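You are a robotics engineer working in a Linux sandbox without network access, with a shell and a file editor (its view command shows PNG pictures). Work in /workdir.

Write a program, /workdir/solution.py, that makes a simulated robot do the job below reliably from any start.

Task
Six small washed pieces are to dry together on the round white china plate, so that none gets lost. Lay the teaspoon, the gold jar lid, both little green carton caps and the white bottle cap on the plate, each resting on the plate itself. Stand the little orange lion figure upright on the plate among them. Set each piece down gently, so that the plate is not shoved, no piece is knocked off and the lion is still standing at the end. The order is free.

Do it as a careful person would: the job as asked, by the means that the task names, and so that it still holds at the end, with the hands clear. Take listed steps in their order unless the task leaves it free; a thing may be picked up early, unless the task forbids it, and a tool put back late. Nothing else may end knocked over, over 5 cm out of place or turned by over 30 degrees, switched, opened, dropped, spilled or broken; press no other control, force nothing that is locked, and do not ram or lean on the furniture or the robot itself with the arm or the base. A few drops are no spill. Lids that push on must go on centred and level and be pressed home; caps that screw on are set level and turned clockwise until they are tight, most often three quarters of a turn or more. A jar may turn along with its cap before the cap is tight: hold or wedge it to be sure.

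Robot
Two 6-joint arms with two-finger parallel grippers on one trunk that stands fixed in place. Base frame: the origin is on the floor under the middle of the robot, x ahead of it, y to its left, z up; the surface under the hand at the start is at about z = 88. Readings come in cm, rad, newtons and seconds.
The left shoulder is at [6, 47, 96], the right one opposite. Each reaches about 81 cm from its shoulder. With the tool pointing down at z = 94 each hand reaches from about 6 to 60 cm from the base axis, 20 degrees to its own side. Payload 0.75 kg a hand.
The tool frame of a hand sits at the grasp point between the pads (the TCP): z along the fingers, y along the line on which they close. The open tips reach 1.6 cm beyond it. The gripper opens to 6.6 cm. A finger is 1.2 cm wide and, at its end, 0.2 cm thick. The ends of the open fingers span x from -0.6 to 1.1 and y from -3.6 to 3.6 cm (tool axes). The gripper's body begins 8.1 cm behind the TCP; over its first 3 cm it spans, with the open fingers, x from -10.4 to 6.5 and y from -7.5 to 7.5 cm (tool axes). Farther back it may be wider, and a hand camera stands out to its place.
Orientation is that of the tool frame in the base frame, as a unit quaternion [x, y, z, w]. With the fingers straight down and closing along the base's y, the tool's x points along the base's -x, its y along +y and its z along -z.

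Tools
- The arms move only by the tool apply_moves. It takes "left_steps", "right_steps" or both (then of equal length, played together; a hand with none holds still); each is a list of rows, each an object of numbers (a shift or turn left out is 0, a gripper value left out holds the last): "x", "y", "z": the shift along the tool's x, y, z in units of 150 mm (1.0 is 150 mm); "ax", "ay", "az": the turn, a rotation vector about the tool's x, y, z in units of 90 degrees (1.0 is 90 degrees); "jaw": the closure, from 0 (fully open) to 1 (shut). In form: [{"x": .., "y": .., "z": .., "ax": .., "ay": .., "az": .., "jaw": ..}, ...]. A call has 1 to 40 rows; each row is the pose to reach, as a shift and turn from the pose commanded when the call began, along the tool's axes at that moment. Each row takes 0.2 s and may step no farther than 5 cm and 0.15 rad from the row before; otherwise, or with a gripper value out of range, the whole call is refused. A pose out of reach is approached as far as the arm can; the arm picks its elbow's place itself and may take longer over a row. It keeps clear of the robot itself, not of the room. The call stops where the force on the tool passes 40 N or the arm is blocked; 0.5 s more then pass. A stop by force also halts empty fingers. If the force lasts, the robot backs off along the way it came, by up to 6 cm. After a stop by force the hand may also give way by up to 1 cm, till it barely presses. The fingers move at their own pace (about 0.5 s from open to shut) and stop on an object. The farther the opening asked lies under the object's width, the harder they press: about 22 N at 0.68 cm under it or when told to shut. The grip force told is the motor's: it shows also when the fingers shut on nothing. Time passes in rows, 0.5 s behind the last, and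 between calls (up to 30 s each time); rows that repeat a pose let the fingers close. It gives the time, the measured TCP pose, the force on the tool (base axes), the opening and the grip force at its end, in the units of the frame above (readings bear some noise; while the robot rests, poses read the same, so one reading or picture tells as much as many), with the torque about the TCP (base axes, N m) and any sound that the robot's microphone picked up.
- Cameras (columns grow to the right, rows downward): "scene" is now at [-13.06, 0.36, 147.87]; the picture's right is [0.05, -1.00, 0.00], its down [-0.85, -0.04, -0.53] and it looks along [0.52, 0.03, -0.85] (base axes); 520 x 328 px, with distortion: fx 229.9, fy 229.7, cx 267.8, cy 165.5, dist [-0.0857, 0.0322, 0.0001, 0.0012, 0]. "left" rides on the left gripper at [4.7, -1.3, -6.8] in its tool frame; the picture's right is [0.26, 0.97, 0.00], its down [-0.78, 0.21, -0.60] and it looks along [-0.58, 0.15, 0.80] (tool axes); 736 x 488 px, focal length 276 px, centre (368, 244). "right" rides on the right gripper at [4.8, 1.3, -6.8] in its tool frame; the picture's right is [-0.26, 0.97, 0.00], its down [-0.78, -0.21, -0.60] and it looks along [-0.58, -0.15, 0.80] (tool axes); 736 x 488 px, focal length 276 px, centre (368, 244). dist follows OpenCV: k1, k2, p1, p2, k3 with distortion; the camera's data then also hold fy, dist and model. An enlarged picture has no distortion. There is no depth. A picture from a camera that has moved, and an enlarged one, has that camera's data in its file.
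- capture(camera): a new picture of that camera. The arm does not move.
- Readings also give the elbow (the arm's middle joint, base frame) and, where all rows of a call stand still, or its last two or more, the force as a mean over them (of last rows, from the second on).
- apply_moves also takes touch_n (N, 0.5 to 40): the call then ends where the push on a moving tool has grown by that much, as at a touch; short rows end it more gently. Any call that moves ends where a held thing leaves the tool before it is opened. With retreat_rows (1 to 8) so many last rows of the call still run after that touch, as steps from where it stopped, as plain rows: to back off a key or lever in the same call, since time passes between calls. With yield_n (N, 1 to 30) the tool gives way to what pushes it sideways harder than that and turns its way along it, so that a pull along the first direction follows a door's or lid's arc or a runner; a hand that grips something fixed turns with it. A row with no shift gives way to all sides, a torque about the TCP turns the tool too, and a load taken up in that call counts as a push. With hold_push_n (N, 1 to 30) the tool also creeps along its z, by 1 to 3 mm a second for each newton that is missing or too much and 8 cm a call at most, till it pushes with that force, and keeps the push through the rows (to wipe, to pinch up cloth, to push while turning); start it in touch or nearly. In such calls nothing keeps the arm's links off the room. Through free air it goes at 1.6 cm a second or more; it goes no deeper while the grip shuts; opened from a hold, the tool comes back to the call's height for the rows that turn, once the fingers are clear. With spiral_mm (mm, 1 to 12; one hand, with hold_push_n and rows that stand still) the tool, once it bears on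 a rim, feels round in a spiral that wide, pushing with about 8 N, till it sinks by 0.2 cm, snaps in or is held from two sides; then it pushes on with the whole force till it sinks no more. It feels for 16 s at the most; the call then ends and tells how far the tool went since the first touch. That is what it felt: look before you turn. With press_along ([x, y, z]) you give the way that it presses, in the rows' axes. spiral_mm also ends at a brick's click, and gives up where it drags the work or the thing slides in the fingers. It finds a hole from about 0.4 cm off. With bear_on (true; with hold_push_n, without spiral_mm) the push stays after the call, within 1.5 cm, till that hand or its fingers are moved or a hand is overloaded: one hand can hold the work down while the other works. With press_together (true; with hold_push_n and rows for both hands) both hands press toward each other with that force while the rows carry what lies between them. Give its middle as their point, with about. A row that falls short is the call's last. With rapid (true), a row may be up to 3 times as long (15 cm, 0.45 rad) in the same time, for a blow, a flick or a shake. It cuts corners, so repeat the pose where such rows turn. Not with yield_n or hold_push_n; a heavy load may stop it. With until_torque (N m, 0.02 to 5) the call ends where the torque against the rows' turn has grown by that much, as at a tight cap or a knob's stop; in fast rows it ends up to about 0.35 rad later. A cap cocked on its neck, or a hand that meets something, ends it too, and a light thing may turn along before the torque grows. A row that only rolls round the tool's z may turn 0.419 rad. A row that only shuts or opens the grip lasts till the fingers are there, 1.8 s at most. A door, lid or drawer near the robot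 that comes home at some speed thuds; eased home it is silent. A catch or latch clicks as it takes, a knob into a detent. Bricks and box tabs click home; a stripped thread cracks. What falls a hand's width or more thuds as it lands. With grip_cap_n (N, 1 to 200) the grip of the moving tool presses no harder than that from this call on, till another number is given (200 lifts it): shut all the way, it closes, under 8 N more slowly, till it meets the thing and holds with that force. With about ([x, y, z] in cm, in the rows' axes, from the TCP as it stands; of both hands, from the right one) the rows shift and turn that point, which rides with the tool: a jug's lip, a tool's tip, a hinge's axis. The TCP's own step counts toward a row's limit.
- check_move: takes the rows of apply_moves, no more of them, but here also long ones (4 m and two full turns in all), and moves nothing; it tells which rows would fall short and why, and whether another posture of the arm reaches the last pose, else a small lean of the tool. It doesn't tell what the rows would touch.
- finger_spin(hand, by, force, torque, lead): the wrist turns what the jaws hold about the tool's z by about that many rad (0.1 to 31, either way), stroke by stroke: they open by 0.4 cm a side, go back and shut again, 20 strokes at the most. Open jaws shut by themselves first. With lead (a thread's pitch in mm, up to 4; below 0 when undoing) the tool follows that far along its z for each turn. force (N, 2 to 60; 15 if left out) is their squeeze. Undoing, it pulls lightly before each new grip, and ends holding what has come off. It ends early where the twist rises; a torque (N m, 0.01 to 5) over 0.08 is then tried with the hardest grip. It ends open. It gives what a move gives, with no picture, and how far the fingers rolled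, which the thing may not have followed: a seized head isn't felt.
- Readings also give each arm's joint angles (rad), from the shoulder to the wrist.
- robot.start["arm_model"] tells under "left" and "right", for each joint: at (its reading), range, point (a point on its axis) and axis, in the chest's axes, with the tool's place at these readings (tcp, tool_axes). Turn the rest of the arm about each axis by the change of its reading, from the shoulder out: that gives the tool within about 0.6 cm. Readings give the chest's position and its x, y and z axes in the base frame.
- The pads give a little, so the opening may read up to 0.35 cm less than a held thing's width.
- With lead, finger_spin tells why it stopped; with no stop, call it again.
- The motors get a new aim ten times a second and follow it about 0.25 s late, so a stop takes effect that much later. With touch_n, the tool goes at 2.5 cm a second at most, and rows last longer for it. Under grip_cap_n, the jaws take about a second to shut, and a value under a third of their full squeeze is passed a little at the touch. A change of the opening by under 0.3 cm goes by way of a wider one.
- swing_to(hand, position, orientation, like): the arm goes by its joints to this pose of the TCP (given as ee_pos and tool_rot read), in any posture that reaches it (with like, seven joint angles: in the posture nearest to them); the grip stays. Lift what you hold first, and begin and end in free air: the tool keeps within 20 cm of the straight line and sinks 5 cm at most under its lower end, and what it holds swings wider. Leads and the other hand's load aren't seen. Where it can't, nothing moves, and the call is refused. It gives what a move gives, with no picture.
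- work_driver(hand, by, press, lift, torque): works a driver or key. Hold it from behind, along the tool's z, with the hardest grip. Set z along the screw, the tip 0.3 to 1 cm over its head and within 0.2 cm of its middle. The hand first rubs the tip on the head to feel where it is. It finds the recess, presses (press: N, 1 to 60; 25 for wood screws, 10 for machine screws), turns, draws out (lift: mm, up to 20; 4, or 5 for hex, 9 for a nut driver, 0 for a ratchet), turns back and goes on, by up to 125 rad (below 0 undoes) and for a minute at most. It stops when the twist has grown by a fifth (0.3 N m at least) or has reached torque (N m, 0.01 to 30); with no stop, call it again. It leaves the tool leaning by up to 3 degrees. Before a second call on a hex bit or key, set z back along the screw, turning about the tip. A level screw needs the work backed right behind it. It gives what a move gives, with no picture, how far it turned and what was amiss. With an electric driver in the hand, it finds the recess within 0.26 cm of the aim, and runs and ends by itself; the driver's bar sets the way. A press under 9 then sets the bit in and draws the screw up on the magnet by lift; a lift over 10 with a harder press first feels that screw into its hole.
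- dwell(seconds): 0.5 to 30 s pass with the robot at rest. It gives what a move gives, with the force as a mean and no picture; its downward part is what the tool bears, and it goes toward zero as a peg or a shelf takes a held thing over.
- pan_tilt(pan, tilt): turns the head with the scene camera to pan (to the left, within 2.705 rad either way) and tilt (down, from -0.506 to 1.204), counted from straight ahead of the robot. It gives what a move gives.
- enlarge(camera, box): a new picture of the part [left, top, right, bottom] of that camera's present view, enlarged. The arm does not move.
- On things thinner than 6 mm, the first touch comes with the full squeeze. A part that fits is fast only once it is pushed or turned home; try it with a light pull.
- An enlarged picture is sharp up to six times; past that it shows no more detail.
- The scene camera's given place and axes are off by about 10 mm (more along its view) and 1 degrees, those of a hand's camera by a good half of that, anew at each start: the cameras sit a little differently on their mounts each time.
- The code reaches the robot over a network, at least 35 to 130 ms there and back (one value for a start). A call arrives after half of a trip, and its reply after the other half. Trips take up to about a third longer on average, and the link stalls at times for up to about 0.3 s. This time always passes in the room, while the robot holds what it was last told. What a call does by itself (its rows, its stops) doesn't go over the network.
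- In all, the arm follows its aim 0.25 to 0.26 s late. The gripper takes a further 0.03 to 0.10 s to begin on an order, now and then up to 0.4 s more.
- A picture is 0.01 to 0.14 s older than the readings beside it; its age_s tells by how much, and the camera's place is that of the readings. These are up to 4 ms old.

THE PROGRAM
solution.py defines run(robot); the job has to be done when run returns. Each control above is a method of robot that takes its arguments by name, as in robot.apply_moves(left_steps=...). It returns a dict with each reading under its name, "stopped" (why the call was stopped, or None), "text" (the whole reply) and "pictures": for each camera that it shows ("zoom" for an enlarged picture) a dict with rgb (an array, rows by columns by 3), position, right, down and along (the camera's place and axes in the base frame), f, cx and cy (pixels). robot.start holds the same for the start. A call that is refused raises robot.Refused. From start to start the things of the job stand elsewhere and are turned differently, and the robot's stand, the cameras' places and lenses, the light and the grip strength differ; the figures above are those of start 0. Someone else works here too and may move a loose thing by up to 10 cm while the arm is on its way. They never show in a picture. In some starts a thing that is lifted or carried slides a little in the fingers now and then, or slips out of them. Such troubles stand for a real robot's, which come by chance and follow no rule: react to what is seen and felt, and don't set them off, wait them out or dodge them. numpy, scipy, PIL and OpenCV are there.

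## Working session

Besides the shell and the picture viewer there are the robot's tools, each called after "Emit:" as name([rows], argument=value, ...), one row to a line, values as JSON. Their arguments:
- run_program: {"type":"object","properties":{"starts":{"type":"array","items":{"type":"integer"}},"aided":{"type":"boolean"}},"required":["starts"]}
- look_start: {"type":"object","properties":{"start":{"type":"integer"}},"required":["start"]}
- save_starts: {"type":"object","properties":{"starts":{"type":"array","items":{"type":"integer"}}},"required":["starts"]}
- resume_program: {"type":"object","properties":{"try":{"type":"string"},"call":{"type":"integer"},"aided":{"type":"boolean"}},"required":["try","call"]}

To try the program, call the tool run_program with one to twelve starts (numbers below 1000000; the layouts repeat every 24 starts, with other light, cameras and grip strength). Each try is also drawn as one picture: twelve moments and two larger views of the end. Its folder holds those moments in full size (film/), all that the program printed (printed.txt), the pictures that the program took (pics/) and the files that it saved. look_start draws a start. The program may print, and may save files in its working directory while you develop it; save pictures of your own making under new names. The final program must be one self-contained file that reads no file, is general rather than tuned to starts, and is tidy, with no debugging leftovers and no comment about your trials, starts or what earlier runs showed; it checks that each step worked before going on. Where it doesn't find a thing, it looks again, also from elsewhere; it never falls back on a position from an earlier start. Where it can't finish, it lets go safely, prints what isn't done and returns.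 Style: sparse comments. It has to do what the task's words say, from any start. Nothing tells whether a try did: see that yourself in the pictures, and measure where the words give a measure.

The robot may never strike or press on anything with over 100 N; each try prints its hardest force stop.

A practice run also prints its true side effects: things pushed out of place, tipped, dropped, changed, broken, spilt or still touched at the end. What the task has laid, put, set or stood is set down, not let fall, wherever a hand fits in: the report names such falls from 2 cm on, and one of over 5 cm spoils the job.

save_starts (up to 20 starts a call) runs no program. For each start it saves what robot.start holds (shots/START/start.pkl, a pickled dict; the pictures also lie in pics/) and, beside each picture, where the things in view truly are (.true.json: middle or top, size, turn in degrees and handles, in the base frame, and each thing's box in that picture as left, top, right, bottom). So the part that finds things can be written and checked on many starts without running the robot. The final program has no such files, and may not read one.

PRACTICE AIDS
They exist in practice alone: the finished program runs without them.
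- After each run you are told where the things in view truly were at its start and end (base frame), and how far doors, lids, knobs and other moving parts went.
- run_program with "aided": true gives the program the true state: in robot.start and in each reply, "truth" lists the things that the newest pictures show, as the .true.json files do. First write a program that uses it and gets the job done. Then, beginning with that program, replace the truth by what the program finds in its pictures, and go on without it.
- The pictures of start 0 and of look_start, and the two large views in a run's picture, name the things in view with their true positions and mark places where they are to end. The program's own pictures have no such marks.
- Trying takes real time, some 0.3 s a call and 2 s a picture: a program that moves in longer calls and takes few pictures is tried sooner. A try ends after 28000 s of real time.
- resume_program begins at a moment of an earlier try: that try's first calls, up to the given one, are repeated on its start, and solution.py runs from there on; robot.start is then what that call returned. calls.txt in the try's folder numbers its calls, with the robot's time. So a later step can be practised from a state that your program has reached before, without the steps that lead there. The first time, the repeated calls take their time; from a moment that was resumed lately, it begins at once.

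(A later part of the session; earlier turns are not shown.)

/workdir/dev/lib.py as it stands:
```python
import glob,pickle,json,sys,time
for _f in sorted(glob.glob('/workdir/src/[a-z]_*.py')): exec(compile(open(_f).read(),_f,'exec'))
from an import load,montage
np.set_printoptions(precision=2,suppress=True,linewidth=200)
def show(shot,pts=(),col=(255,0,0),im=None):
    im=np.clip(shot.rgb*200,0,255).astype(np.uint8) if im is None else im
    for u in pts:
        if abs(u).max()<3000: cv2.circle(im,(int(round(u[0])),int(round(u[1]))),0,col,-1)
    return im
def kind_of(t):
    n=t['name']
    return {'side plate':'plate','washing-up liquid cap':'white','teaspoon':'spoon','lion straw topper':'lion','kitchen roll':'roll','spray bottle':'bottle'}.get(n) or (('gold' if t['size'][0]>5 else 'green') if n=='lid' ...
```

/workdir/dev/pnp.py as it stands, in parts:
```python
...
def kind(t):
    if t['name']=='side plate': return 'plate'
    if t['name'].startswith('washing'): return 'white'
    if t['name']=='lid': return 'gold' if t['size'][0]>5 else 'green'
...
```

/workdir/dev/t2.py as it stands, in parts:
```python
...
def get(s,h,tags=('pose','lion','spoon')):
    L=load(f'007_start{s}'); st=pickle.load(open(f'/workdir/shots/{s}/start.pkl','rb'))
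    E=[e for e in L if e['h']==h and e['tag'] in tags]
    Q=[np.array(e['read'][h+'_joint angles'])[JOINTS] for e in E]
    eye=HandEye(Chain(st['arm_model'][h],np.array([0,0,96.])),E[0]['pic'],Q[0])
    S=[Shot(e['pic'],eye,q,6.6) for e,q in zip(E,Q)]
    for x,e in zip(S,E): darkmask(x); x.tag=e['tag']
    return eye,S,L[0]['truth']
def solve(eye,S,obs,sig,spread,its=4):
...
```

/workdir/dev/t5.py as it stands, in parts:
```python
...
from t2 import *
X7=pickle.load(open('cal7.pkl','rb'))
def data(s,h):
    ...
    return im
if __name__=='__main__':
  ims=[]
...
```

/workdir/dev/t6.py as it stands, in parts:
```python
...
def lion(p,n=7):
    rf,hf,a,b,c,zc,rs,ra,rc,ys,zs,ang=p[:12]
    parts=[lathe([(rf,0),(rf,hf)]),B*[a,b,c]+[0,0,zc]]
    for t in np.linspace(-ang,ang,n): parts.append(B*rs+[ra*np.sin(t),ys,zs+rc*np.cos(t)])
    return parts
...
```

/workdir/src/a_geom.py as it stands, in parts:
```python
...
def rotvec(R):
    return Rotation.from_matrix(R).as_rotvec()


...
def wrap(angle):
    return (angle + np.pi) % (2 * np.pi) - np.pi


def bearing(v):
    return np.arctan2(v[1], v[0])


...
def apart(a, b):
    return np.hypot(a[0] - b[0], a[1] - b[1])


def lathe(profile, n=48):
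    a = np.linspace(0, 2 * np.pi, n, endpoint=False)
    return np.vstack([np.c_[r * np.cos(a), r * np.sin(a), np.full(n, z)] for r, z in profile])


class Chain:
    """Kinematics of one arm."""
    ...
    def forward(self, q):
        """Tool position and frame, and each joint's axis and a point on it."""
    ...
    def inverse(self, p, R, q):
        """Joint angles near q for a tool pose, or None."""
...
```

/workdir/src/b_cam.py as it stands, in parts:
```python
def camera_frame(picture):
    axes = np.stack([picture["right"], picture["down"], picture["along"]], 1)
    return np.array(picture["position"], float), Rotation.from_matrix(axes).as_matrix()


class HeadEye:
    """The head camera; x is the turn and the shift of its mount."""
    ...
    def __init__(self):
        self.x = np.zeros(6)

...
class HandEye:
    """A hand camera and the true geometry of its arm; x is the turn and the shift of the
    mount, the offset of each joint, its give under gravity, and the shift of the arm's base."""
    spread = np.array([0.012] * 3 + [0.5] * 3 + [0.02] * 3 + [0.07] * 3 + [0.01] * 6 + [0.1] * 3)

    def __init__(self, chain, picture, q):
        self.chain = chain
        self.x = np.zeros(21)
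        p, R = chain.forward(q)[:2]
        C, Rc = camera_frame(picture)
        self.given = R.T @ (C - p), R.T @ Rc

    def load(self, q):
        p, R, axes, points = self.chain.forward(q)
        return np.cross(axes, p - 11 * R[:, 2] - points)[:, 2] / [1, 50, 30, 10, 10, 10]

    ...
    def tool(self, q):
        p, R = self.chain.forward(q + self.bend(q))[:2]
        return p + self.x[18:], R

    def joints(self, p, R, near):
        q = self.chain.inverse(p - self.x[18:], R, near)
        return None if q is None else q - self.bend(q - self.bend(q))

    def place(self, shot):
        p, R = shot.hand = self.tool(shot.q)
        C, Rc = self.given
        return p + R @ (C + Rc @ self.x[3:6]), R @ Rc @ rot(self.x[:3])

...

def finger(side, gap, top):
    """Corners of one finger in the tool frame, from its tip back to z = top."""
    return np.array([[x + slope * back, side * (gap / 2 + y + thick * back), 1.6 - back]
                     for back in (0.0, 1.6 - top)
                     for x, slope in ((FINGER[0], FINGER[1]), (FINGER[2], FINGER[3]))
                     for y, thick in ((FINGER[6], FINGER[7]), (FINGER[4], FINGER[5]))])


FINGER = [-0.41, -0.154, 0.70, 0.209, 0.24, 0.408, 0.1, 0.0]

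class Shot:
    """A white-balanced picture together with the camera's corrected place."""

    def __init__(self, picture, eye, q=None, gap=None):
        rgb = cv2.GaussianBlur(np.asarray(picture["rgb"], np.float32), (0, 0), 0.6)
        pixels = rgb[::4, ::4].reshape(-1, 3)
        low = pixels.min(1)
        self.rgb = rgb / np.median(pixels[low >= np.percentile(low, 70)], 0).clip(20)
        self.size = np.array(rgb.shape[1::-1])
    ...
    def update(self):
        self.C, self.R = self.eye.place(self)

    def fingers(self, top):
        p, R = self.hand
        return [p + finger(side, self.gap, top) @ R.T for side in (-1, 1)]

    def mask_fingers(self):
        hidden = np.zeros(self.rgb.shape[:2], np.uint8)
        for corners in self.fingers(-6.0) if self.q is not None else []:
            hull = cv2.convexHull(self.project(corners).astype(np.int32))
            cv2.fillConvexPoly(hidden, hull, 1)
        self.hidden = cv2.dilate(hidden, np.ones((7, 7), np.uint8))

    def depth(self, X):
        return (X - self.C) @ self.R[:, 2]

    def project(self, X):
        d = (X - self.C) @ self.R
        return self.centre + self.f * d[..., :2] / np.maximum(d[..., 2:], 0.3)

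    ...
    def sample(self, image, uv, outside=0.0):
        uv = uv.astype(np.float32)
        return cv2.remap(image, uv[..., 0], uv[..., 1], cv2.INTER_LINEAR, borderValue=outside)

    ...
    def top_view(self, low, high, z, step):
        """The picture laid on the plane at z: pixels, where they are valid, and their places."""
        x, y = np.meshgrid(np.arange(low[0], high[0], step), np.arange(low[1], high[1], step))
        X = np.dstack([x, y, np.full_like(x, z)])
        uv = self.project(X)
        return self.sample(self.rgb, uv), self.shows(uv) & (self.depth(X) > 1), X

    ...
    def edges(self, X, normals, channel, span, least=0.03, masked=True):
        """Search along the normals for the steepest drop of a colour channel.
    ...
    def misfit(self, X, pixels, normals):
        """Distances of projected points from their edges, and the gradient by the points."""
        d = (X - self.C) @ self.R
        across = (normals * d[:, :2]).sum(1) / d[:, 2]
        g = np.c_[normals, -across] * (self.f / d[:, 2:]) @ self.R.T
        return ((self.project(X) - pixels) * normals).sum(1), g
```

View /workdir/m1.png

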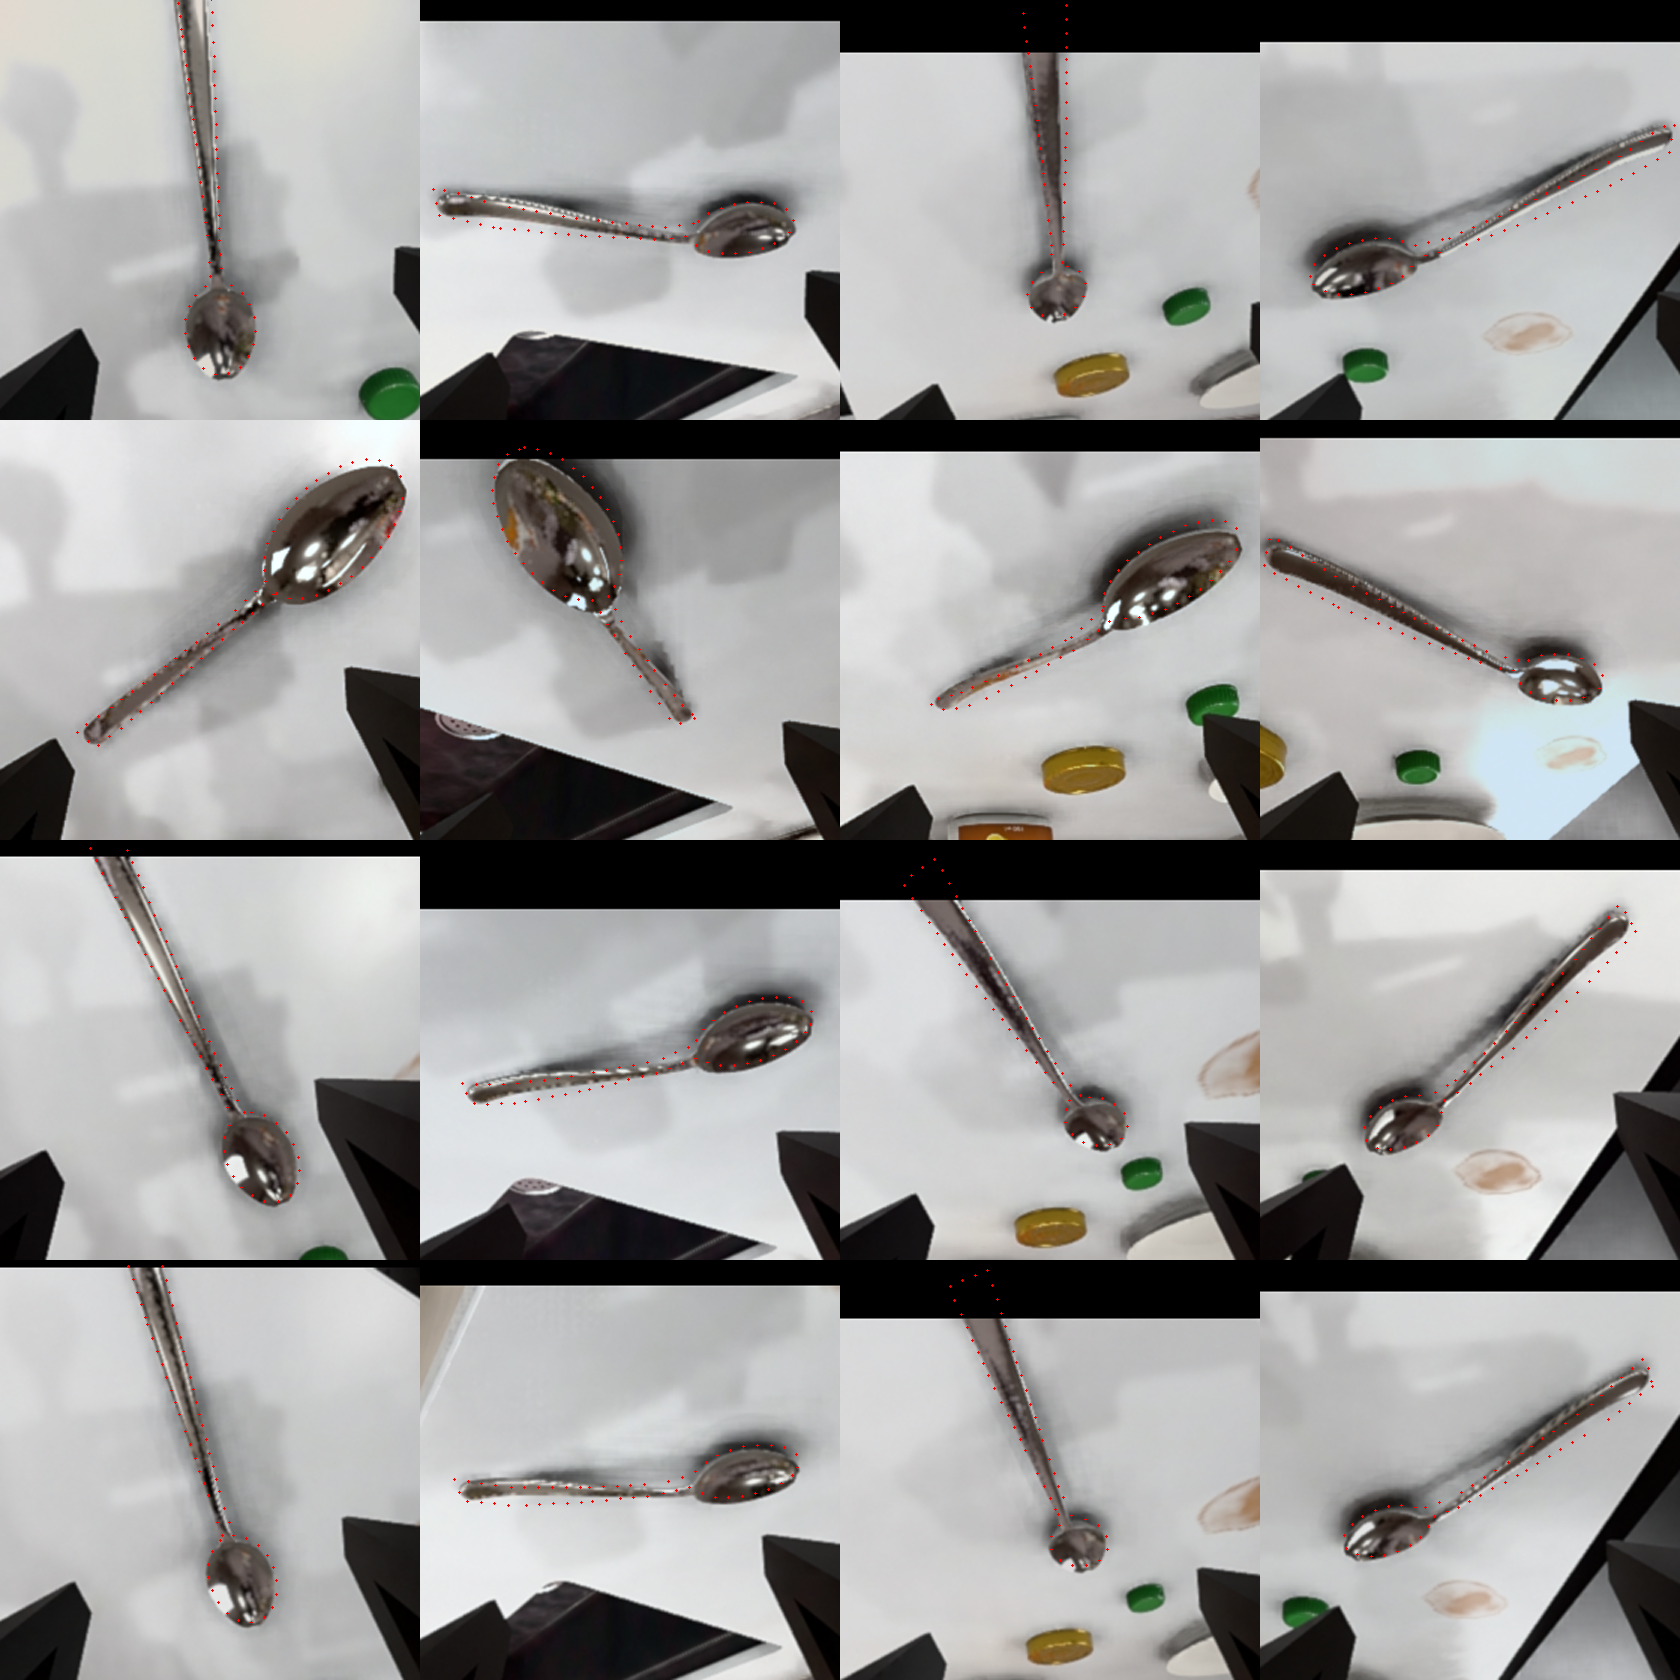

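```bash
cd /workdir/dev; cat > t8.py <<'E'
from lib import *
for s in range(24):
    st=pickle.load(open(f'/workdir/shots/{s}/start.pkl','rb')); o=f'{s:2d} '
    for cam in('scene','left','right'):
        pic=st['pictures'][cam]; sh=Shot(pic,HeadEye()); T=json.load(open(glob.glob(f'/workdir/shots/{s}/pics/*{cam}.true.json')[0])); T=T if isinstance(T,list) else T['things']
        hsv=cv2.cvtColor(sh.rgb,cv2.COLOR_RGB2HSV); got={}
        for t in T:
            k=kind_of(t)
            if k in('gold','lion','green') and 'box' in t:
                l,u,r,b=t['box']; v=hsv[u:b,l:r].reshape(-1,3); v=v[(v[:,1]>.4)&(v[:,2]>.25)]
                if len(v)>(15 if cam=='scene' else 80): got[k]=f'{k[:2]} {np.median(v[:,0]):.0f}/{np.median(v[:,1]):.2f}'
        o+=' | '+' '.join(got[k] for k in sorted(got))
    print(o)
E
python t8.py
```

```text
 0  | go 44/0.67 gr 121/0.47 | gr 118/0.62 li 29/0.70 | go 42/0.82 gr 117/0.62
 1  | go 45/0.61 gr 129/0.58 | gr 126/0.69 li 30/0.75 | go 42/0.84 gr 127/0.73
 2  | go 44/0.67 gr 130/0.48 li 31/0.57 | go 40/0.70 gr 122/0.62 li 28/0.63 | go 42/0.80 gr 123/0.66
 3  | go 45/0.66 gr 131/0.56 li 31/0.65 | gr 126/0.65 li 29/0.77 | go 42/0.83 gr 127/0.70
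 4  | go 44/0.65 gr 119/0.48 | gr 118/0.61 li 29/0.70 | go 42/0.81 gr 118/0.65
 5  | go 46/0.67 gr 135/0.64 li 32/0.70 | go 44/0.82 gr 133/0.84 li 30/0.82 | go 41/0.85 gr 132/0.78
 6  | go 45/0.71 gr 128/0.53 li 31/0.69 | gr 125/0.64 li 30/0.81 | go 42/0.85 gr 124/0.67
 7  | go 44/0.77 gr 126/0.60 li 31/0.65 | gr 127/0.65 li 29/0.76 | go 42/0.81 gr 123/0.68
 8  | go 42/0.62 gr 135/0.60 li 30/0.63 | gr 131/0.79 li 29/0.78 | go 42/0.81 gr 132/0.74
 9  | go 44/0.74 gr 119/0.59 li 32/0.73 | go 43/0.83 gr 120/0.71 li 32/0.82 | go 43/0.85 gr 119/0.71
10  | gr 121/0.56 li 32/0.71 | gr 121/0.67 li 30/0.78 | go 42/0.81 gr 120/0.69
11  | go 43/0.70 gr 136/0.57 li 31/0.75 | go 41/0.75 gr 131/0.61 li 29/0.76 | go 41/0.77 gr 132/0.67
12  | go 45/0.69 gr 127/0.56 li 32/0.70 | gr 124/0.66 | go 43/0.85 gr 123/0.68
13  | go 44/0.77 gr 125/0.57 li 32/0.72 | gr 122/0.77 li 31/0.83 | go 43/0.89 gr 124/0.77
14  | go 45/0.68 gr 135/0.61 li 32/0.67 | go 42/0.77 gr 129/0.71 li 30/0.81 | go 42/0.83 gr 129/0.71
15  | go 44/0.66 gr 124/0.58 li 31/0.63 | gr 123/0.71 li 31/0.80 | go 42/0.83 gr 121/0.72
16  | go 45/0.71 gr 121/0.55 | gr 119/0.65 li 30/0.75 | go 43/0.87 gr 118/0.73
17  | go 46/0.52 gr 126/0.47 | go 44/0.64 gr 121/0.58 li 29/0.74 | go 42/0.80 gr 121/0.61
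18  | go 41/0.70 gr 112/0.49 | gr 117/0.56 li 28/0.65 | go 43/0.83 gr 115/0.66
19  | go 43/0.71 gr 125/0.55 li 31/0.68 | go 43/0.66 gr 124/0.61 li 29/0.76 | go 42/0.81 gr 122/0.68
20  | go 43/0.64 gr 121/0.56 | gr 120/0.64 li 30/0.77 | go 42/0.82 gr 118/0.69
21  | go 44/0.67 gr 127/0.56 li 31/0.61 | gr 128/0.65 li 30/0.75 | go 42/0.82 gr 123/0.65
22  | go 44/0.76 gr 128/0.57 li 31/0.71 | gr 129/0.59 li 30/0.81 | go 42/0.87 gr 126/0.73
23  | go 44/0.71 gr 128/0.59 | gr 125/0.68 li 31/0.74 | go 42/0.83 gr 126/0.74
```

```bash
cd /workdir/src; python - <<'E'
s=open('b_cam.py').read()
a=s.index('def finger(side'); b=s.index('class Shot')
s=s[:a]+'''def finger(side, gap, top):
    """Corners of one finger in the tool frame, from its tip back to z = top."""
    return np.array([[x, side * (gap / 2 + y), 1.6 - back] for back in (0.0, 1.6 - top)
                     for x in (-0.41 - 0.154 * back, 0.70 + 0.209 * back)
                     for y in (0.1, 0.24 + 0.408 * back)])


'''+s[b:]
a=s.index('    def __init__(self, chain, picture, q):'); b=s.index('    def load(self')
s=s[:a]+'''    def __init__(self, chain, views):
        """views: pairs of joint readings and pictures, which tell the nominal mount."""
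        self.chain = chain
        tools = [chain.forward(q)[:2] for q, _ in views]
        cameras = [camera_frame(picture) for _, picture in views]
        fit = np.linalg.lstsq(np.vstack([np.c_[R, np.eye(3)] for _, R in tools]),
                              np.hstack([c[0] - t[0] for c, t in zip(cameras, tools)]), rcond=None)[0]
        self.offset, self.bias = fit[:3], fit[3:]
        self.frame = Rotation.from_matrix([t[1].T @ c[1] for c, t in zip(cameras, tools)]).mean().as_matrix()
        self.x = np.zeros(21)

    def shot(self, picture, q, gap):
        """The picture's own place is steadier than the joint readings, so they are taken from it."""
        C, Rc = camera_frame(picture)
        R = Rc @ self.frame.T
        return Shot(picture, self, self.chain.inverse(C - self.bias - R @ self.offset, R, q), gap)

'''+s[b:]
s=s.replace('''        C, Rc = self.given
        return p + R @ (C + Rc @ self.x[3:6]), R @ Rc @ rot(self.x[:3])''','''        return p + R @ (self.offset + self.frame @ self.x[3:6]), R @ self.frame @ rot(self.x[:3])''')
s=s.replace("[0.012] * 3 + [0.5] * 3","[0.012] * 3 + [0.6, 0.6, 1.0]").replace("[0.1] * 3)","[0.15] * 3)")
open('b_cam.py','w').write(s)
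E
cat > c_things.py <<'E'


@dataclass(eq=False)
class Kind:
    name: str
    parts: list
    channel: tuple
    height: float
    discs: list
    hues: tuple = None
    width: float = 0.0
    grip_x: float = 0.0
    grip_z: float = 0.25


def ball(radii, centre, n=160):
    k = np.arange(n) + 0.5
    z = 1 - 2 * k / n
    r = np.sqrt(1 - z * z)
    return np.c_[r * np.cos(2.4 * k), r * np.sin(2.4 * k), z] * radii + centre


def lion_parts():
    mane = [ball(0.57, [1.42 * np.sin(t), 0.32, 2.28 + 1.43 * np.cos(t)]) for t in np.linspace(-2.09, 2.09, 7)]
    return [lathe([(1.0, 0), (1.0, 1.5)]), ball([1.62, 1.27, 1.56], [0, 0, 2.33], 400)] + mane


def spoon_parts():
    stations = [(-6.9, 0.35, 0.15), (-5.5, 0.46, 0.35), (-2.0, 0.31, 0.5), (1.0, 0.2, 0.85), (2.5, 0.22, 1.05)]
    handle = [np.array([[x, side * w, z + dz] for x, w, z in pair for side in (-1, 1) for dz in (-0.08, 0.08)])
              for pair in zip(stations, stations[1:])]
    return handle + [lathe([(1.0, 0.85), (0.6, 0.25)], 32) * [2.25, 1.4, 1] + [4.7, 0, 0]]


BRIGHT, DARK = (1 / 3,) * 3, (-1 / 3,) * 3
PLATE = Kind("plate", [lathe([(9.97, 1.93), (9.97, 1.98)], 72)], BRIGHT, 2.0, [(0, 10.0)])
ROLL = Kind("kitchen roll", [lathe([(5.6, 0), (5.6, 23)])], BRIGHT, 23.0, [(0, 5.7)])
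BOTTLE = Kind("spray bottle", [], BRIGHT, 27.0, [(-2.7, 3.4), (0, 3.4), (2.7, 3.4)])
GOLD = Kind("gold jar lid", [lathe([(2.96, 0), (2.92, 1.27), (2.72, 1.35)])], (0.7, 0.7, -1.4), 1.4,
            [(0, 3.05)], (36.5, 62), width=6.0)
GREEN = Kind("green carton cap", [lathe([(1.3, 0), (1.26, 0.92), (1.09, 1.07)])], (-1, 2, -1), 1.1,
             [(0, 1.35)], (85, 165), width=2.6)
WHITE = Kind("white bottle cap", [lathe([(1.69, 1.77)])], BRIGHT, 1.8, [(0, 1.7)], width=3.4, grip_z=0.4)
SPOON = Kind("teaspoon", spoon_parts(), DARK, 1.4,
             [(x, 0.6) for x in np.arange(-6.4, 3, 1.2)] + [(4.0, 1.45), (5.5, 1.45)], width=0.6, grip_z=0.2)
LION = Kind("lion", lion_parts(), (1, 0, -1), 4.2, [(0, 1.9)], (14, 36.5), width=3.3, grip_z=1.0)
PIECES = {GOLD: 1, SPOON: 1, GREEN: 2, WHITE: 1, LION: 1}
SEARCH = np.array([20.0, -48.0]), np.array([73.0, 50.0])


@dataclass(eq=False)
class Thing:
    kind: Kind
    pos: np.ndarray
    R: np.ndarray = field(default_factory=lambda: np.eye(3))
    score: float = 0.0

    def copy(self):
        return Thing(self.kind, self.pos.copy(), self.R, self.score)

    def parts(self):
        return [self.pos + part @ self.R.T for part in self.kind.parts]

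    def middle(self):
        return self.pos + self.R[:, 2] * self.kind.height / 2

    def yaw(self):
        return bearing(self.R[:, 0])

    def discs(self):
        """The footprint as rows of x, y and radius."""
        x, r = np.array(self.kind.discs).T
        return np.c_[self.middle()[:2] + x[:, None] * self.R[:2, 0], r]


def dish(r):
    """Height of the plate's inside over the counter at a distance from its middle."""
    return np.interp(r, [5.2, 10.0], [0.9, 2.0])


def support(p, plate):
    over = plate is not None and apart(p, plate.pos) < 9.5
    return COUNTER + (dish(apart(p, plate.pos)) if over else 0.0)


def robust_step(rows, residuals, scale, x, spread):
    """One Gauss-Newton step on pixel residuals, with a prior that keeps x within its spread."""
    weight = 0.5 / np.sqrt(1 + (residuals / scale) ** 2)
    A = np.vstack([rows * weight[:, None], np.diag(1 / spread)])
    return -np.linalg.solve(A.T @ A, A.T @ np.r_[residuals * weight, x / spread])


def refit(thing, shots, shift=(2, 2, 1e-3), turn=(1e-3,) * 3, spans=(0.6, 0.3, 0.1)):
    """Move a thing until its outline lies on edges; its score is the share of outline that does."""
    thing, x = thing.copy(), np.zeros(6)
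    for span in spans:
        found, seen, total = [], 0, 0
        for shot in shots:
            pixels = np.clip(span * shot.f / max(shot.depth(thing.middle()), 5), 2, 30)
            outline = shot.outline(thing.parts())
            X, uv, normals, count = shot.edges(*outline, thing.kind.channel, pixels)
            found.append((shot, (X - thing.pos) @ thing.R, uv, normals, np.full(len(X), pixels / 3)))
            seen, total = seen + count, total + len(outline[0])
        scale = np.hstack([f[4] for f in found])
        if len(scale) < 6:
            thing.score = 0.0
            return thing
        for _ in range(3):
            rows, residuals, pivot = [], [], thing.middle()
            for shot, own, uv, normals, _ in found:
                X = thing.pos + own @ thing.R.T
                r, g = shot.misfit(X, uv, normals)
                rows.append(np.c_[g, np.cross(X - pivot, g)])
                residuals.append(r)
            step = robust_step(np.vstack(rows), np.hstack(residuals), scale, x, np.r_[shift, turn])
            x += step
            thing.pos = pivot + step[:3] + rot(step[3:]) @ (thing.pos - pivot)
            thing.R = rot(step[3:]) @ thing.R
    thing.score = (np.abs(np.hstack(residuals)) < 1.6 * scale).sum() / max(seen, 0.4 * total)
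    return thing


def coloured(shot, hues):
    hue, saturation, value = cv2.split(cv2.cvtColor(shot.rgb, cv2.COLOR_RGB2HSV))
    mask = (hue > hues[0]) & (hue < hues[1]) & (saturation > 0.42) & (value > 0.12) & (shot.hidden == 0)
    return cv2.morphologyEx(mask.astype(np.uint8), cv2.MORPH_OPEN, np.ones((3, 3), np.uint8))


def blobs(shot, kind):
    """Middles of the patches that have a kind's colour and about its size."""
    _, _, stats, middles = cv2.connectedComponentsWithStats(coloured(shot, kind.hues))
    for stat, uv in zip(stats[1:], middles[1:]):
        pos = shot.ground(uv, COUNTER + kind.height / 2) - UP * kind.height / 2
        if shot.depth(pos) < 100:
            hull = cv2.convexHull(shot.project(pos + np.vstack(kind.parts)).astype(np.float32))
            if 0.3 < stat[4] / cv2.contourArea(hull) < 1.7:
                yield uv


def peaks(score, places, least, count, size=15):
    rows, columns = np.nonzero((score == cv2.dilate(score, np.ones((size, size), np.uint8))) & (score > least))
    order = np.argsort(-score[rows, columns])[:count]
    return [(places[rows[k], columns[k]], score[rows[k], columns[k]], (rows[k], columns[k])) for k in order]


def ring_score(rgb, valid, radius, blur=0.8):
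    """How much each pixel looks like the middle of a bright disc, from -1 to 1."""
    grey = cv2.GaussianBlur(np.log(rgb.mean(2) + 0.05), (0, 0), blur)
    gy, gx = np.gradient(grey)
    gain = cv2.erode(valid.astype(np.float32), np.ones((5, 5), np.uint8)) / (np.hypot(gx, gy) + 0.012)
    y, x = np.mgrid[-int(radius) - 3:int(radius) + 4, -int(radius) - 3:int(radius) + 4]
    r = np.hypot(x, y) + 1e-6
    band = np.exp(-0.5 * ((r - radius) / blur) ** 2)
    band /= band.sum() * r
    return -cv2.filter2D(gx * gain, -1, x * band) - cv2.filter2D(gy * gain, -1, y * band)


def plates(shot):
    rgb, valid, places = shot.top_view(*SEARCH, COUNTER + 1.95, 0.25)
    for place, _, _ in peaks(ring_score(rgb, valid, 39.9, 1.2), places, 0.12, 2):
        yield refit(Thing(PLATE, place - 1.95 * UP), [shot])


def white_caps(shot, plate):
    rgb, valid, places = shot.top_view(*SEARCH, COUNTER + 1.8, 0.15)
    score = ring_score(rgb, valid, 11.3)
    plain = (rgb.min(2) > 0.45) & (rgb.min(2) > 0.75 * rgb.max(2))
    disc = cv2.getStructuringElement(cv2.MORPH_ELLIPSE, (19, 19)).astype(np.float32)
    score *= cv2.filter2D(plain.astype(np.float32), -1, disc / disc.sum()) > 0.9
    for place, value, _ in peaks(score, places, 0.2, 3):
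        cap = refit(grounded(shot, WHITE, shot.project(place), 1.77, plate), [shot], spans=(0.3, 0.1))
        cap.score *= min(1.0, value / 0.5)
        yield cap


def spoons(shot, plate):
    step = 0.2
    rgb, valid, places = shot.top_view(*SEARCH, COUNTER + 0.7, step)
    grey = rgb.mean(2)
    ground = cv2.morphologyEx(grey, cv2.MORPH_CLOSE, cv2.getStructuringElement(cv2.MORPH_ELLIPSE, (21, 21)))
    vivid = cv2.dilate((np.ptp(rgb, axis=2) > 0.22).astype(np.uint8), np.ones((3, 3), np.uint8))
    dark = np.clip((1 - grey / (ground + 1e-3) - 0.08) / 0.3, 0, 1) * (vivid == 0) * valid
    dark = np.where(ground < 0.4, valid, dark).astype(np.float32)
    y, x = np.mgrid[-42:43, -42:43] * step
    best, angles = np.zeros_like(dark), np.zeros_like(dark)
    for angle in np.radians(np.arange(0, 360, 5)):
        u, v = x * np.cos(angle) + y * np.sin(angle), y * np.cos(angle) - x * np.sin(angle)
        oval, stem = np.hypot((u - 4.7) / 2.25, v / 1.4), np.abs(u + 2.3) < 4.4
        pairs = ((oval < 0.9, (oval > 1.35) & (oval < 1.65)),
                 (stem & (np.abs(v) < 0.3), stem & (np.abs(np.abs(v) - 1.1) < 0.3)))
        score = np.minimum(*(cv2.filter2D(dark, -1, a / a.sum() - b / b.sum()) for a, b in pairs))
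        angles[score > best] = angle
        best = np.maximum(best, score)
    for place, value, pixel in peaks(best, places, 0.25, 2):
        spoon = grounded(shot, SPOON, shot.project(place), 0.7, plate)
        spoon.R, spoon.score = rot(angles[pixel] * UP), min(1.0, value / 0.6)
        yield spoon


def grounded(shot, kind, uv, rise, plate):
    """The thing whose point at `rise` over its foot is seen at a pixel."""
    pos = shot.ground(uv, COUNTER + rise + 0.9)
    for _ in range(2):
        pos = shot.ground(uv, support(pos, plate) + rise)
    return Thing(kind, pos - rise * UP)


def standing_lion(lion, shots):
    turned = (Thing(LION, lion.pos, rot(yaw * UP)) for yaw in np.arange(8) * np.pi / 4)
    return max((refit(t, shots, turn=(1e-3, 1e-3, 0.5)) for t in turned), key=lambda t: t.score)


def candidates(shot, kind, plate):
    if kind is PLATE:
        return list(plates(shot))
    if kind.hues is None:
        return list((spoons if kind is SPOON else white_caps)(shot, plate))
    things = [grounded(shot, kind, uv, kind.height / 2, plate) for uv in blobs(shot, kind)]
    return [standing_lion(t, [shot]) if kind is LION else refit(t, [shot]) for t in things]


def find(shots, kind, count, plate=None, avoid=()):
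    """The best distinct sightings of a kind that are clear of the things in `avoid`."""
    chosen = []
    for thing in sorted((t for s in shots for t in candidates(s, kind, plate)), key=lambda t: -t.score):
        inside = (thing.pos[:2] > SEARCH[0]).all() and (thing.pos[:2] < SEARCH[1]).all()
        if (thing.score > 0.4 and inside and all(apart(thing.pos, t.pos) > 2.2 for t in chosen)
                and all(gap_between(thing, t) > -1.0 for t in avoid)):
            chosen.append(thing)
    return chosen[:count]


def gap_between(a, b):
    a, b = a.discs(), b.discs()
    return (np.linalg.norm(a[:, None, :2] - b[:, :2], axis=2) - a[:, 2:] - b[:, 2]).min()


def tall_things(shot):
    """The kitchen roll, known by its top and its dark core, and the spray bottle, by its label."""
    found = []
    rgb, valid, places = shot.top_view(SEARCH[0] + [15, 0], SEARCH[1] + [8, 0], COUNTER + ROLL.height, 0.25)
    score = np.minimum(2 * ring_score(rgb, valid, 22.4, 1.2), -ring_score(rgb, valid, 8.0, 1.2))
    for place, value, _ in peaks(score, places, 0.25, 1):
        found.append(Thing(ROLL, place - ROLL.height * UP, score=value))
    label = cv2.morphologyEx(coloured(shot, (10, 36.5)), cv2.MORPH_CLOSE, np.ones((7, 7), np.uint8))
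    for left, top, width, height, area in cv2.connectedComponentsWithStats(label)[2][1:]:
        foot = shot.ground(np.array([left + width / 2, top + height]), COUNTER + 1.0)
        if area * (shot.depth(foot) / shot.f) ** 2 > 24 and foot[0] < SEARCH[1][0] and abs(foot[1]) < 45:
            found.append(Thing(BOTTLE, np.array([foot[0] + 2.9, foot[1], COUNTER]), rot(np.pi / 2 * UP)))
    return found
E
cd ../dev; cat > t9.py <<'E'
from lib import *
def report(found,T):
    o=''
    for t in found:
        k={PLATE:'plate',GOLD:'gold',GREEN:'green',WHITE:'white',SPOON:'spoon',LION:'lion',ROLL:'roll',BOTTLE:'bottle'}[t.kind]
        c=[u for u in T if kind_of(u)==k]
        if not c: o+=f' {k} ?({t.pos[0]:.0f},{t.pos[1]:.0f})'; continue
        u=min(c,key=lambda u:apart(u['centre'],t.pos)); d=t.pos[:2]-u['centre'][:2]
        o+=f' {k[:3]} {d[0]:.1f},{d[1]:.1f} s{t.score:.2f}'+(f" a{np.degrees(wrap(t.yaw()-np.radians(u['yaw']))):.0f}" if k in('lion','spoon') else '')+' |'
    return o
def survey(over,tiles):
    tall=tall_things(over); pl=find(tiles,PLATE,1); out=tall+pl
    for k,n in PIECES.items(): out+=find(tiles,k,n+1,pl[0] if pl else None,tall)
    return out
if __name__=='__main__':
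  for s in(7,9,12,19):
    L=load(f'007_start{s}'); eye=HeadEye(); t0=time.time()
    f=survey(Shot(L[1]['pic'],eye),[Shot(e['pic'],eye) for e in L[2:5]])
    print(s,'%.1fs'%(time.time()-t0),report(f,L[1]['truth']))
E
python t9.py
```

```text
7 3.6s  rol -1.2,-0.8 s0.93 | bottle ?(65,-23) pla 0.4,0.1 s0.49 | gol 0.3,0.4 s0.93 | spo 0.1,0.4 s1.00 a-0 | spo 38.9,-5.8 s0.84 a-110 | gre 0.4,-0.2 s1.00 | gre 0.5,0.3 s1.00 | whi 0.7,-0.2 s1.00 | whi 39.2,-58.6 s0.42 | lio 0.4,-0.3 s1.00 a-7 |
9 3.4s  rol -4.8,0.0 s0.93 | bottle ?(62,-12) pla -2.9,0.7 s0.61 | gol -3.0,1.0 s0.96 | spo -2.9,1.2 s1.00 a2 | spo 0.5,-8.6 s0.94 a-163 | gre -3.2,0.5 s1.00 | gre -2.8,0.9 s1.00 | whi -2.9,0.6 s1.00 | whi 36.2,-58.2 s0.46 | lio -3.2,0.4 s1.00 a-0 |
12 3.4s  rol -0.5,-1.5 s0.94 | bottle ?(65,-19) bottle ?(21,39) pla -0.2,-1.1 s1.00 | gol -0.3,-1.2 s0.96 | spo -0.9,-0.9 s1.00 a-3 | spo -12.9,17.3 s0.90 a37 | gre -0.1,-1.1 s1.00 | gre -0.3,-1.0 s1.00 | whi -0.1,-0.9 s1.00 | whi 39.2,-61.4 s0.46 | lio -0.1,-1.1 s0.97 a-1 |
19 3.5s  rol -4.0,-1.5 s0.92 | bottle ?(63,-17) bottle ?(21,39) pla -1.5,-0.5 s0.54 | gol -1.4,0.5 s0.81 | spo -1.0,0.7 s1.00 a-2 | spo 40.6,-10.9 s0.92 a58 | gre -1.3,-0.6 s1.00 | gre -1.1,0.4 s1.00 | whi -0.9,-0.5 s1.00 | lio -1.2,-0.7 s0.88 a-4 |
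```

```bash
cd /workdir/src; python - <<'E'
s=open('b_cam.py').read()
s=s.replace('''    def __init__(self, chain, views):
        """views: pairs of joint readings and pictures, which tell the nominal mount."""
        self.chain = chain
        tools = [chain.forward(q)[:2] for q, _ in views]
''','''    def __init__(self, chain):
        self.chain, self.x = chain, np.zeros(21)
        self.offset = self.bias = self.frame = None

    def learn_mount(self, views):
        """The nominal mount, from pairs of joint readings and pictures."""
        tools = [self.chain.forward(q)[:2] for q, _ in views]
''').replace('''as_matrix()
        self.x = np.zeros(21)
''','''as_matrix()
''')
open('b_cam.py','w').write(s)
E
cat > d_cal.py <<'E'


def finger_outline(shot):
    X, normals = shot.outline(shot.fingers(-2.5))
    near_tip = (X - shot.hand[0]) @ shot.hand[1][:, 2] > -1.0
    return X[near_tip], normals[near_tip]


def find_fingers(eye, shots):
    """Shift a hand camera's mount until the fingertips lie where every picture is dark."""
    shot = shots[0]
    dark = (np.max([s.rgb.mean(2) for s in shots], 0) < 0.45).astype(np.float32)
    X, normals = finger_outline(shot)
    shifts = np.stack(np.meshgrid(*(np.arange(-k, k, 0.15) for k in (1.8, 1.8, 3.0))), -1).reshape(-1, 3)
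    uv = shot.project(X[::2] - (shifts @ shot.R.T)[:, None])
    score = (shot.sample(dark, uv - 5 * normals[::2]) - shot.sample(dark, uv + 5 * normals[::2])).mean(1)
    eye.x[3:6] += shifts[np.argmax(score - 0.003 * (shifts ** 2).sum(1))]


def blob_sightings(shot, thing):
    middle = thing.middle()
    near = [uv for uv in blobs(shot, thing.kind) if apart(shot.ground(uv, middle[2]), middle) < 7]
    if len(near) != 1:
        return np.zeros((0, 3)), np.zeros((0, 2)), np.zeros((0, 2))
    return np.array([middle] * 2), np.array(near * 2), np.eye(2)


def calibrate(shots, things):
    """Fit all cameras, the arms' geometry and the things' places to the pictures together.
    Gives each camera's median misfit in pixels."""
    eyes = list(dict.fromkeys(s.eye for s in shots))
    first = dict(zip(eyes, np.cumsum([0] + [len(e.x) for e in eyes])))
    spread = np.hstack([e.spread for e in eyes] + [np.full(2 * len(things), 10.0)])
    base = len(spread) - 2 * len(things)
    for eye in eyes:
        if isinstance(eye, HandEye):
            find_fingers(eye, [s for s in shots if s.eye is eye])
    for shot in shots:
        shot.update()
    for span in (None, 10, 6, 3, 2, 2):
        terms = []
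        for shot in shots:
            shot.mask_fingers()
            if shot.q is not None:
                X, uv, normals, _ = shot.edges(*finger_outline(shot), DARK, span or 10, 0.15, masked=False)
                terms.append((shot, None, (X - shot.hand[0]) @ shot.hand[1], uv, normals))
            for k, thing in enumerate(things):
                if span:
                    X, uv, normals, _ = shot.edges(*shot.outline(thing.parts()), thing.kind.channel, span)
                elif thing.kind.hues:
                    X, uv, normals = blob_sightings(shot, thing)
                else:
                    continue
                terms.append((shot, k, X - thing.pos, uv, normals))
        for scale in [span / 4] * 2 if span else [40, 20, 10, 5, 3]:
            rows, residuals, misfits = [], [], {eye: [] for eye in eyes}
            for shot, k, own, uv, normals in terms:
                X = shot.hand[0] + own @ shot.hand[1].T if k is None else things[k].pos + own
                r, g = shot.misfit(X, uv, normals)
                row, slopes = np.zeros((len(r), len(spread))), shot.eye.slopes(shot, X, g)
                if k is None:
                    slopes[:, 6:] = 0
                else:
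                    row[:, base + 2 * k:base + 2 * k + 2] = g[:, :2]
                    misfits[shot.eye].extend(np.abs(r))
                row[:, first[shot.eye]:first[shot.eye] + len(shot.eye.x)] = slopes
                rows.append(row)
                residuals.append(r)
            x = np.hstack([e.x for e in eyes] + [np.zeros(2 * len(things))])
            step = robust_step(np.vstack(rows), np.hstack(residuals), scale, x, spread)
            for eye in eyes:
                eye.x += step[first[eye]:first[eye] + len(eye.x)]
            for thing, move in zip(things, step[base:].reshape(-1, 2)):
                thing.pos[:2] += move
            for shot in shots:
                shot.update()
    return {eye: np.median(m) if len(m) > 100 else np.inf for eye, m in misfits.items()}
E
cd ../dev; cat > t10.py <<'E'
from t9 import *
cv2.setNumThreads(1)
X7=pickle.load(open('cal7.pkl','rb'))
for s in(7,9,12,19):
  for sub in ([0,1,2,3,4,5,6,7],[0,1,2,3,4,6]):
    L=load(f'007_start{s}'); st=pickle.load(open(f'/workdir/shots/{s}/start.pkl','rb')); head=HeadEye()
    tiles=[Shot(e['pic'],head) for e in L[2:5]]
    things=find(tiles,PLATE,1)+find(tiles,GOLD,1)+find(tiles,GREEN,2)+find(tiles,WHITE,1)
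    shots=list(tiles); eyes={}
    for h in('left','right'):
        E=[e for e in L if e['h']==h and e['tag']=='pose']; E=[E[i] for i in sub]; V=[(np.array(e['read'][h+'_joint angles'])[JOINTS],e['pic']) for e in E]
        eye=eyes[h]=HandEye(Chain(st['arm_model'][h],np.array([0,0,96.]))); eye.learn_mount(V); shots+=[eye.shot(p,q,6.6) for q,p in V]
    t0=time.time(); m=calibrate(shots,things)
    print(s,'%.1fs'%(time.time()-t0),np.array(list(m.values())),report(things,L[1]['truth']))
    for i,h in enumerate(eyes):
        eye=eyes[h]; ref=HandEye(eye.chain); ref.x=X7[2*(7,9,12,19).index(s)+i]; D=[]
        for p,hd,ln in(([40,20,90],-.6,0),([50,0,91],-.8,.5),([32,25,90],.5,0)):
            sg=1-2*i; q=eye.joints(np.array(p)*[1,sg,1],tool(hd*sg,ln),np.array([.7*sg*sg,.3,1.2,0,1.5,0]))
            a,b=eye.tool(q),ref.tool(q); D.append(np.r_[a[0]-b[0],np.degrees(rotvec(a[1]@b[1].T))])
        print('   ',h,'dmount',(eye.x-ref.x)[3:6],*[np.round(d,1) for d in D])
E
python t10.py
```

```text
7 1.4s [0.15 0.25 0.22]  pla 0.4,0.1 s0.49 | gol 0.5,0.1 s0.93 | gre 0.4,0.1 s1.00 | gre 0.5,0.1 s1.00 | whi 0.5,0.0 s1.00 |
    left dmount [ 0.01 -0.02  0.02] [ 0.4  0.1  0.   0.  -0.1  0.2] [ 0.4  0.2 -0.   0.  -0.1  0.3] [ 0.4  0.   0.   0.  -0.1  0.2]
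    right dmount [-0.02 -0.03  0.03] [ 0.5  0.1  0.  -0.  -0.  -0. ] [ 0.4  0.1  0.  -0.  -0.  -0. ] [ 0.5  0.1  0.  -0.  -0.  -0. ]
7 1.1s [0.14 0.25 0.21]  pla 0.5,0.2 s0.49 | gol 0.5,0.1 s0.93 | gre 0.4,0.1 s1.00 | gre 0.5,0.1 s1.00 | whi 0.5,0.1 s1.00 |
    left dmount [ 0.01  0.02 -0.  ] [ 0.4  0.1  0.1 -0.  -0.1  0.3] [ 0.5  0.2  0.   0.  -0.1  0.3] [ 0.4  0.   0.1 -0.  -0.1  0.3]
    right dmount [-0.02  0.    0.02] [ 0.5  0.1  0.   0.  -0.1  0. ] [ 0.5  0.1 -0.  -0.1  0.  -0. ] [ 0.5  0.1  0.1  0.  -0.   0. ]
9 1.4s [0.14 0.27 0.24]  pla 0.3,-0.1 s0.61 | gol 0.2,-0.2 s0.96 | gre 0.4,-0.1 s1.00 | gre 0.2,-0.2 s1.00 | whi -2.0,0.4 s1.00 |
    left dmount [ 0.03  0.01 -0.01] [ 0.4 -0.1 -0.   0.   0.1 -0.1] [ 0.4 -0.1  0.  -0.1  0.  -0.1] [ 0.4 -0.  -0.1  0.1  0.1 -0.1]
    right dmount [-0.01 -0.03  0.03] [ 0.2 -0.2  0.1  0.1  0.  -0.4] [ 0.3 -0.3 -0.   0.   0.1 -0.4] [ 0.2 -0.1  0.1  0.1 -0.  -0.4]
9 1.2s [0.14 0.21 0.24]  pla 0.3,-0.1 s0.61 | gol 0.3,-0.2 s0.96 | gre 0.4,-0.1 s1.00 | gre 0.2,-0.2 s1.00 | whi -2.0,0.9 s1.00 |
    left dmount [ 0.01  0.02 -0.01] [ 0.4 -0.1 -0.   0.   0.1 -0.1] [ 0.3 -0.1  0.1 -0.1  0.  -0.1] [ 0.4 -0.1 -0.   0.1  0.2 -0.1]
    right dmount [-0.01 -0.04  0.04] [ 0.2 -0.2  0.1  0.1 -0.  -0.4] [ 0.3 -0.3 -0.   0.   0.1 -0.4] [ 0.2 -0.1  0.1  0.1 -0.  -0.4]
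12 1.6s [0.13 0.28 0.28]  pla 0.3,-0.4 s1.00 | gol 0.2,-0.4 s0.96 | gre 0.4,-0.4 s1.00 | gre 0.2,-0.4 s1.00 | whi 0.4,-0.3 s1.00 |
    left dmount [-0.01  0.02 -0.03] [ 0.4 -0.3 -0.  -0.   0.  -0.2] [ 0.3 -0.4  0.  -0.1  0.  -0.2] [ 0.4 -0.3 -0.   0.   0.1 -0.2]
    right dmount [0. 0. 0.] [ 0.2 -0.3  0.   0.1 -0.  -0.4] [ 0.3 -0.4  0.   0.1 -0.  -0.4] [ 0.2 -0.3  0.   0.1 -0.  -0.4]
12 1.2s [0.13 0.24 0.26]  pla 0.3,-0.4 s1.00 | gol 0.2,-0.4 s0.96 | gre 0.5,-0.3 s1.00 | gre 0.2,-0.4 s1.00 | whi 0.4,-0.3 s1.00 |
    left dmount [-0.04  0.05 -0.06] [ 0.5 -0.3  0.  -0.   0.  -0.3] [ 0.3 -0.3  0.   0.1  0.  -0.3] [ 0.5 -0.3  0.1  0.   0.1 -0.3]
    right dmount [ 0.02 -0.    0.  ] [ 0.2 -0.3  0.   0.   0.  -0.4] [ 0.4 -0.4  0.1  0.1  0.  -0.4] [ 0.2 -0.3  0.  -0.   0.  -0.4]
19 1.4s [0.14 0.28 0.22]  pla 0.1,0.3 s0.54 | gol 0.3,0.3 s0.81 | gre -0.0,0.2 s1.00 | gre 0.2,0.3 s1.00 | whi 0.0,0.1 s1.00 |
    left dmount [ 0.01  0.02 -0.02] [-0.   0.2  0.   0.   0.1  0.6] [ 0.2  0.3  0.  -0.   0.1  0.5] [-0.1  0.2 -0.   0.   0.1  0.6]
    right dmount [-0.   -0.01  0.01] [ 0.3  0.3  0.  -0.  -0.   0.3] [ 0.1  0.3  0.  -0.  -0.   0.3] [ 0.3  0.2  0.   0.  -0.   0.4]
19 1.2s [0.12 0.25 0.22]  pla 0.2,0.3 s0.54 | gol 0.3,0.3 s0.81 | gre 0.1,0.3 s1.00 | gre 0.3,0.2 s1.00 | whi 0.1,0.1 s1.00 |
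    left dmount [ 0.02  0.01 -0.  ] [0.1 0.3 0.  0.  0.1 0.5] [0.3 0.3 0.1 0.  0.1 0.5] [0.  0.2 0.  0.  0.1 0.5]
    right dmount [-0.01 -0.02  0.02] [ 0.3  0.3  0.  -0.  -0.   0.3] [ 0.2  0.3  0.  -0.  -0.   0.3] [ 0.3  0.2  0.   0.  -0.   0.3]
```

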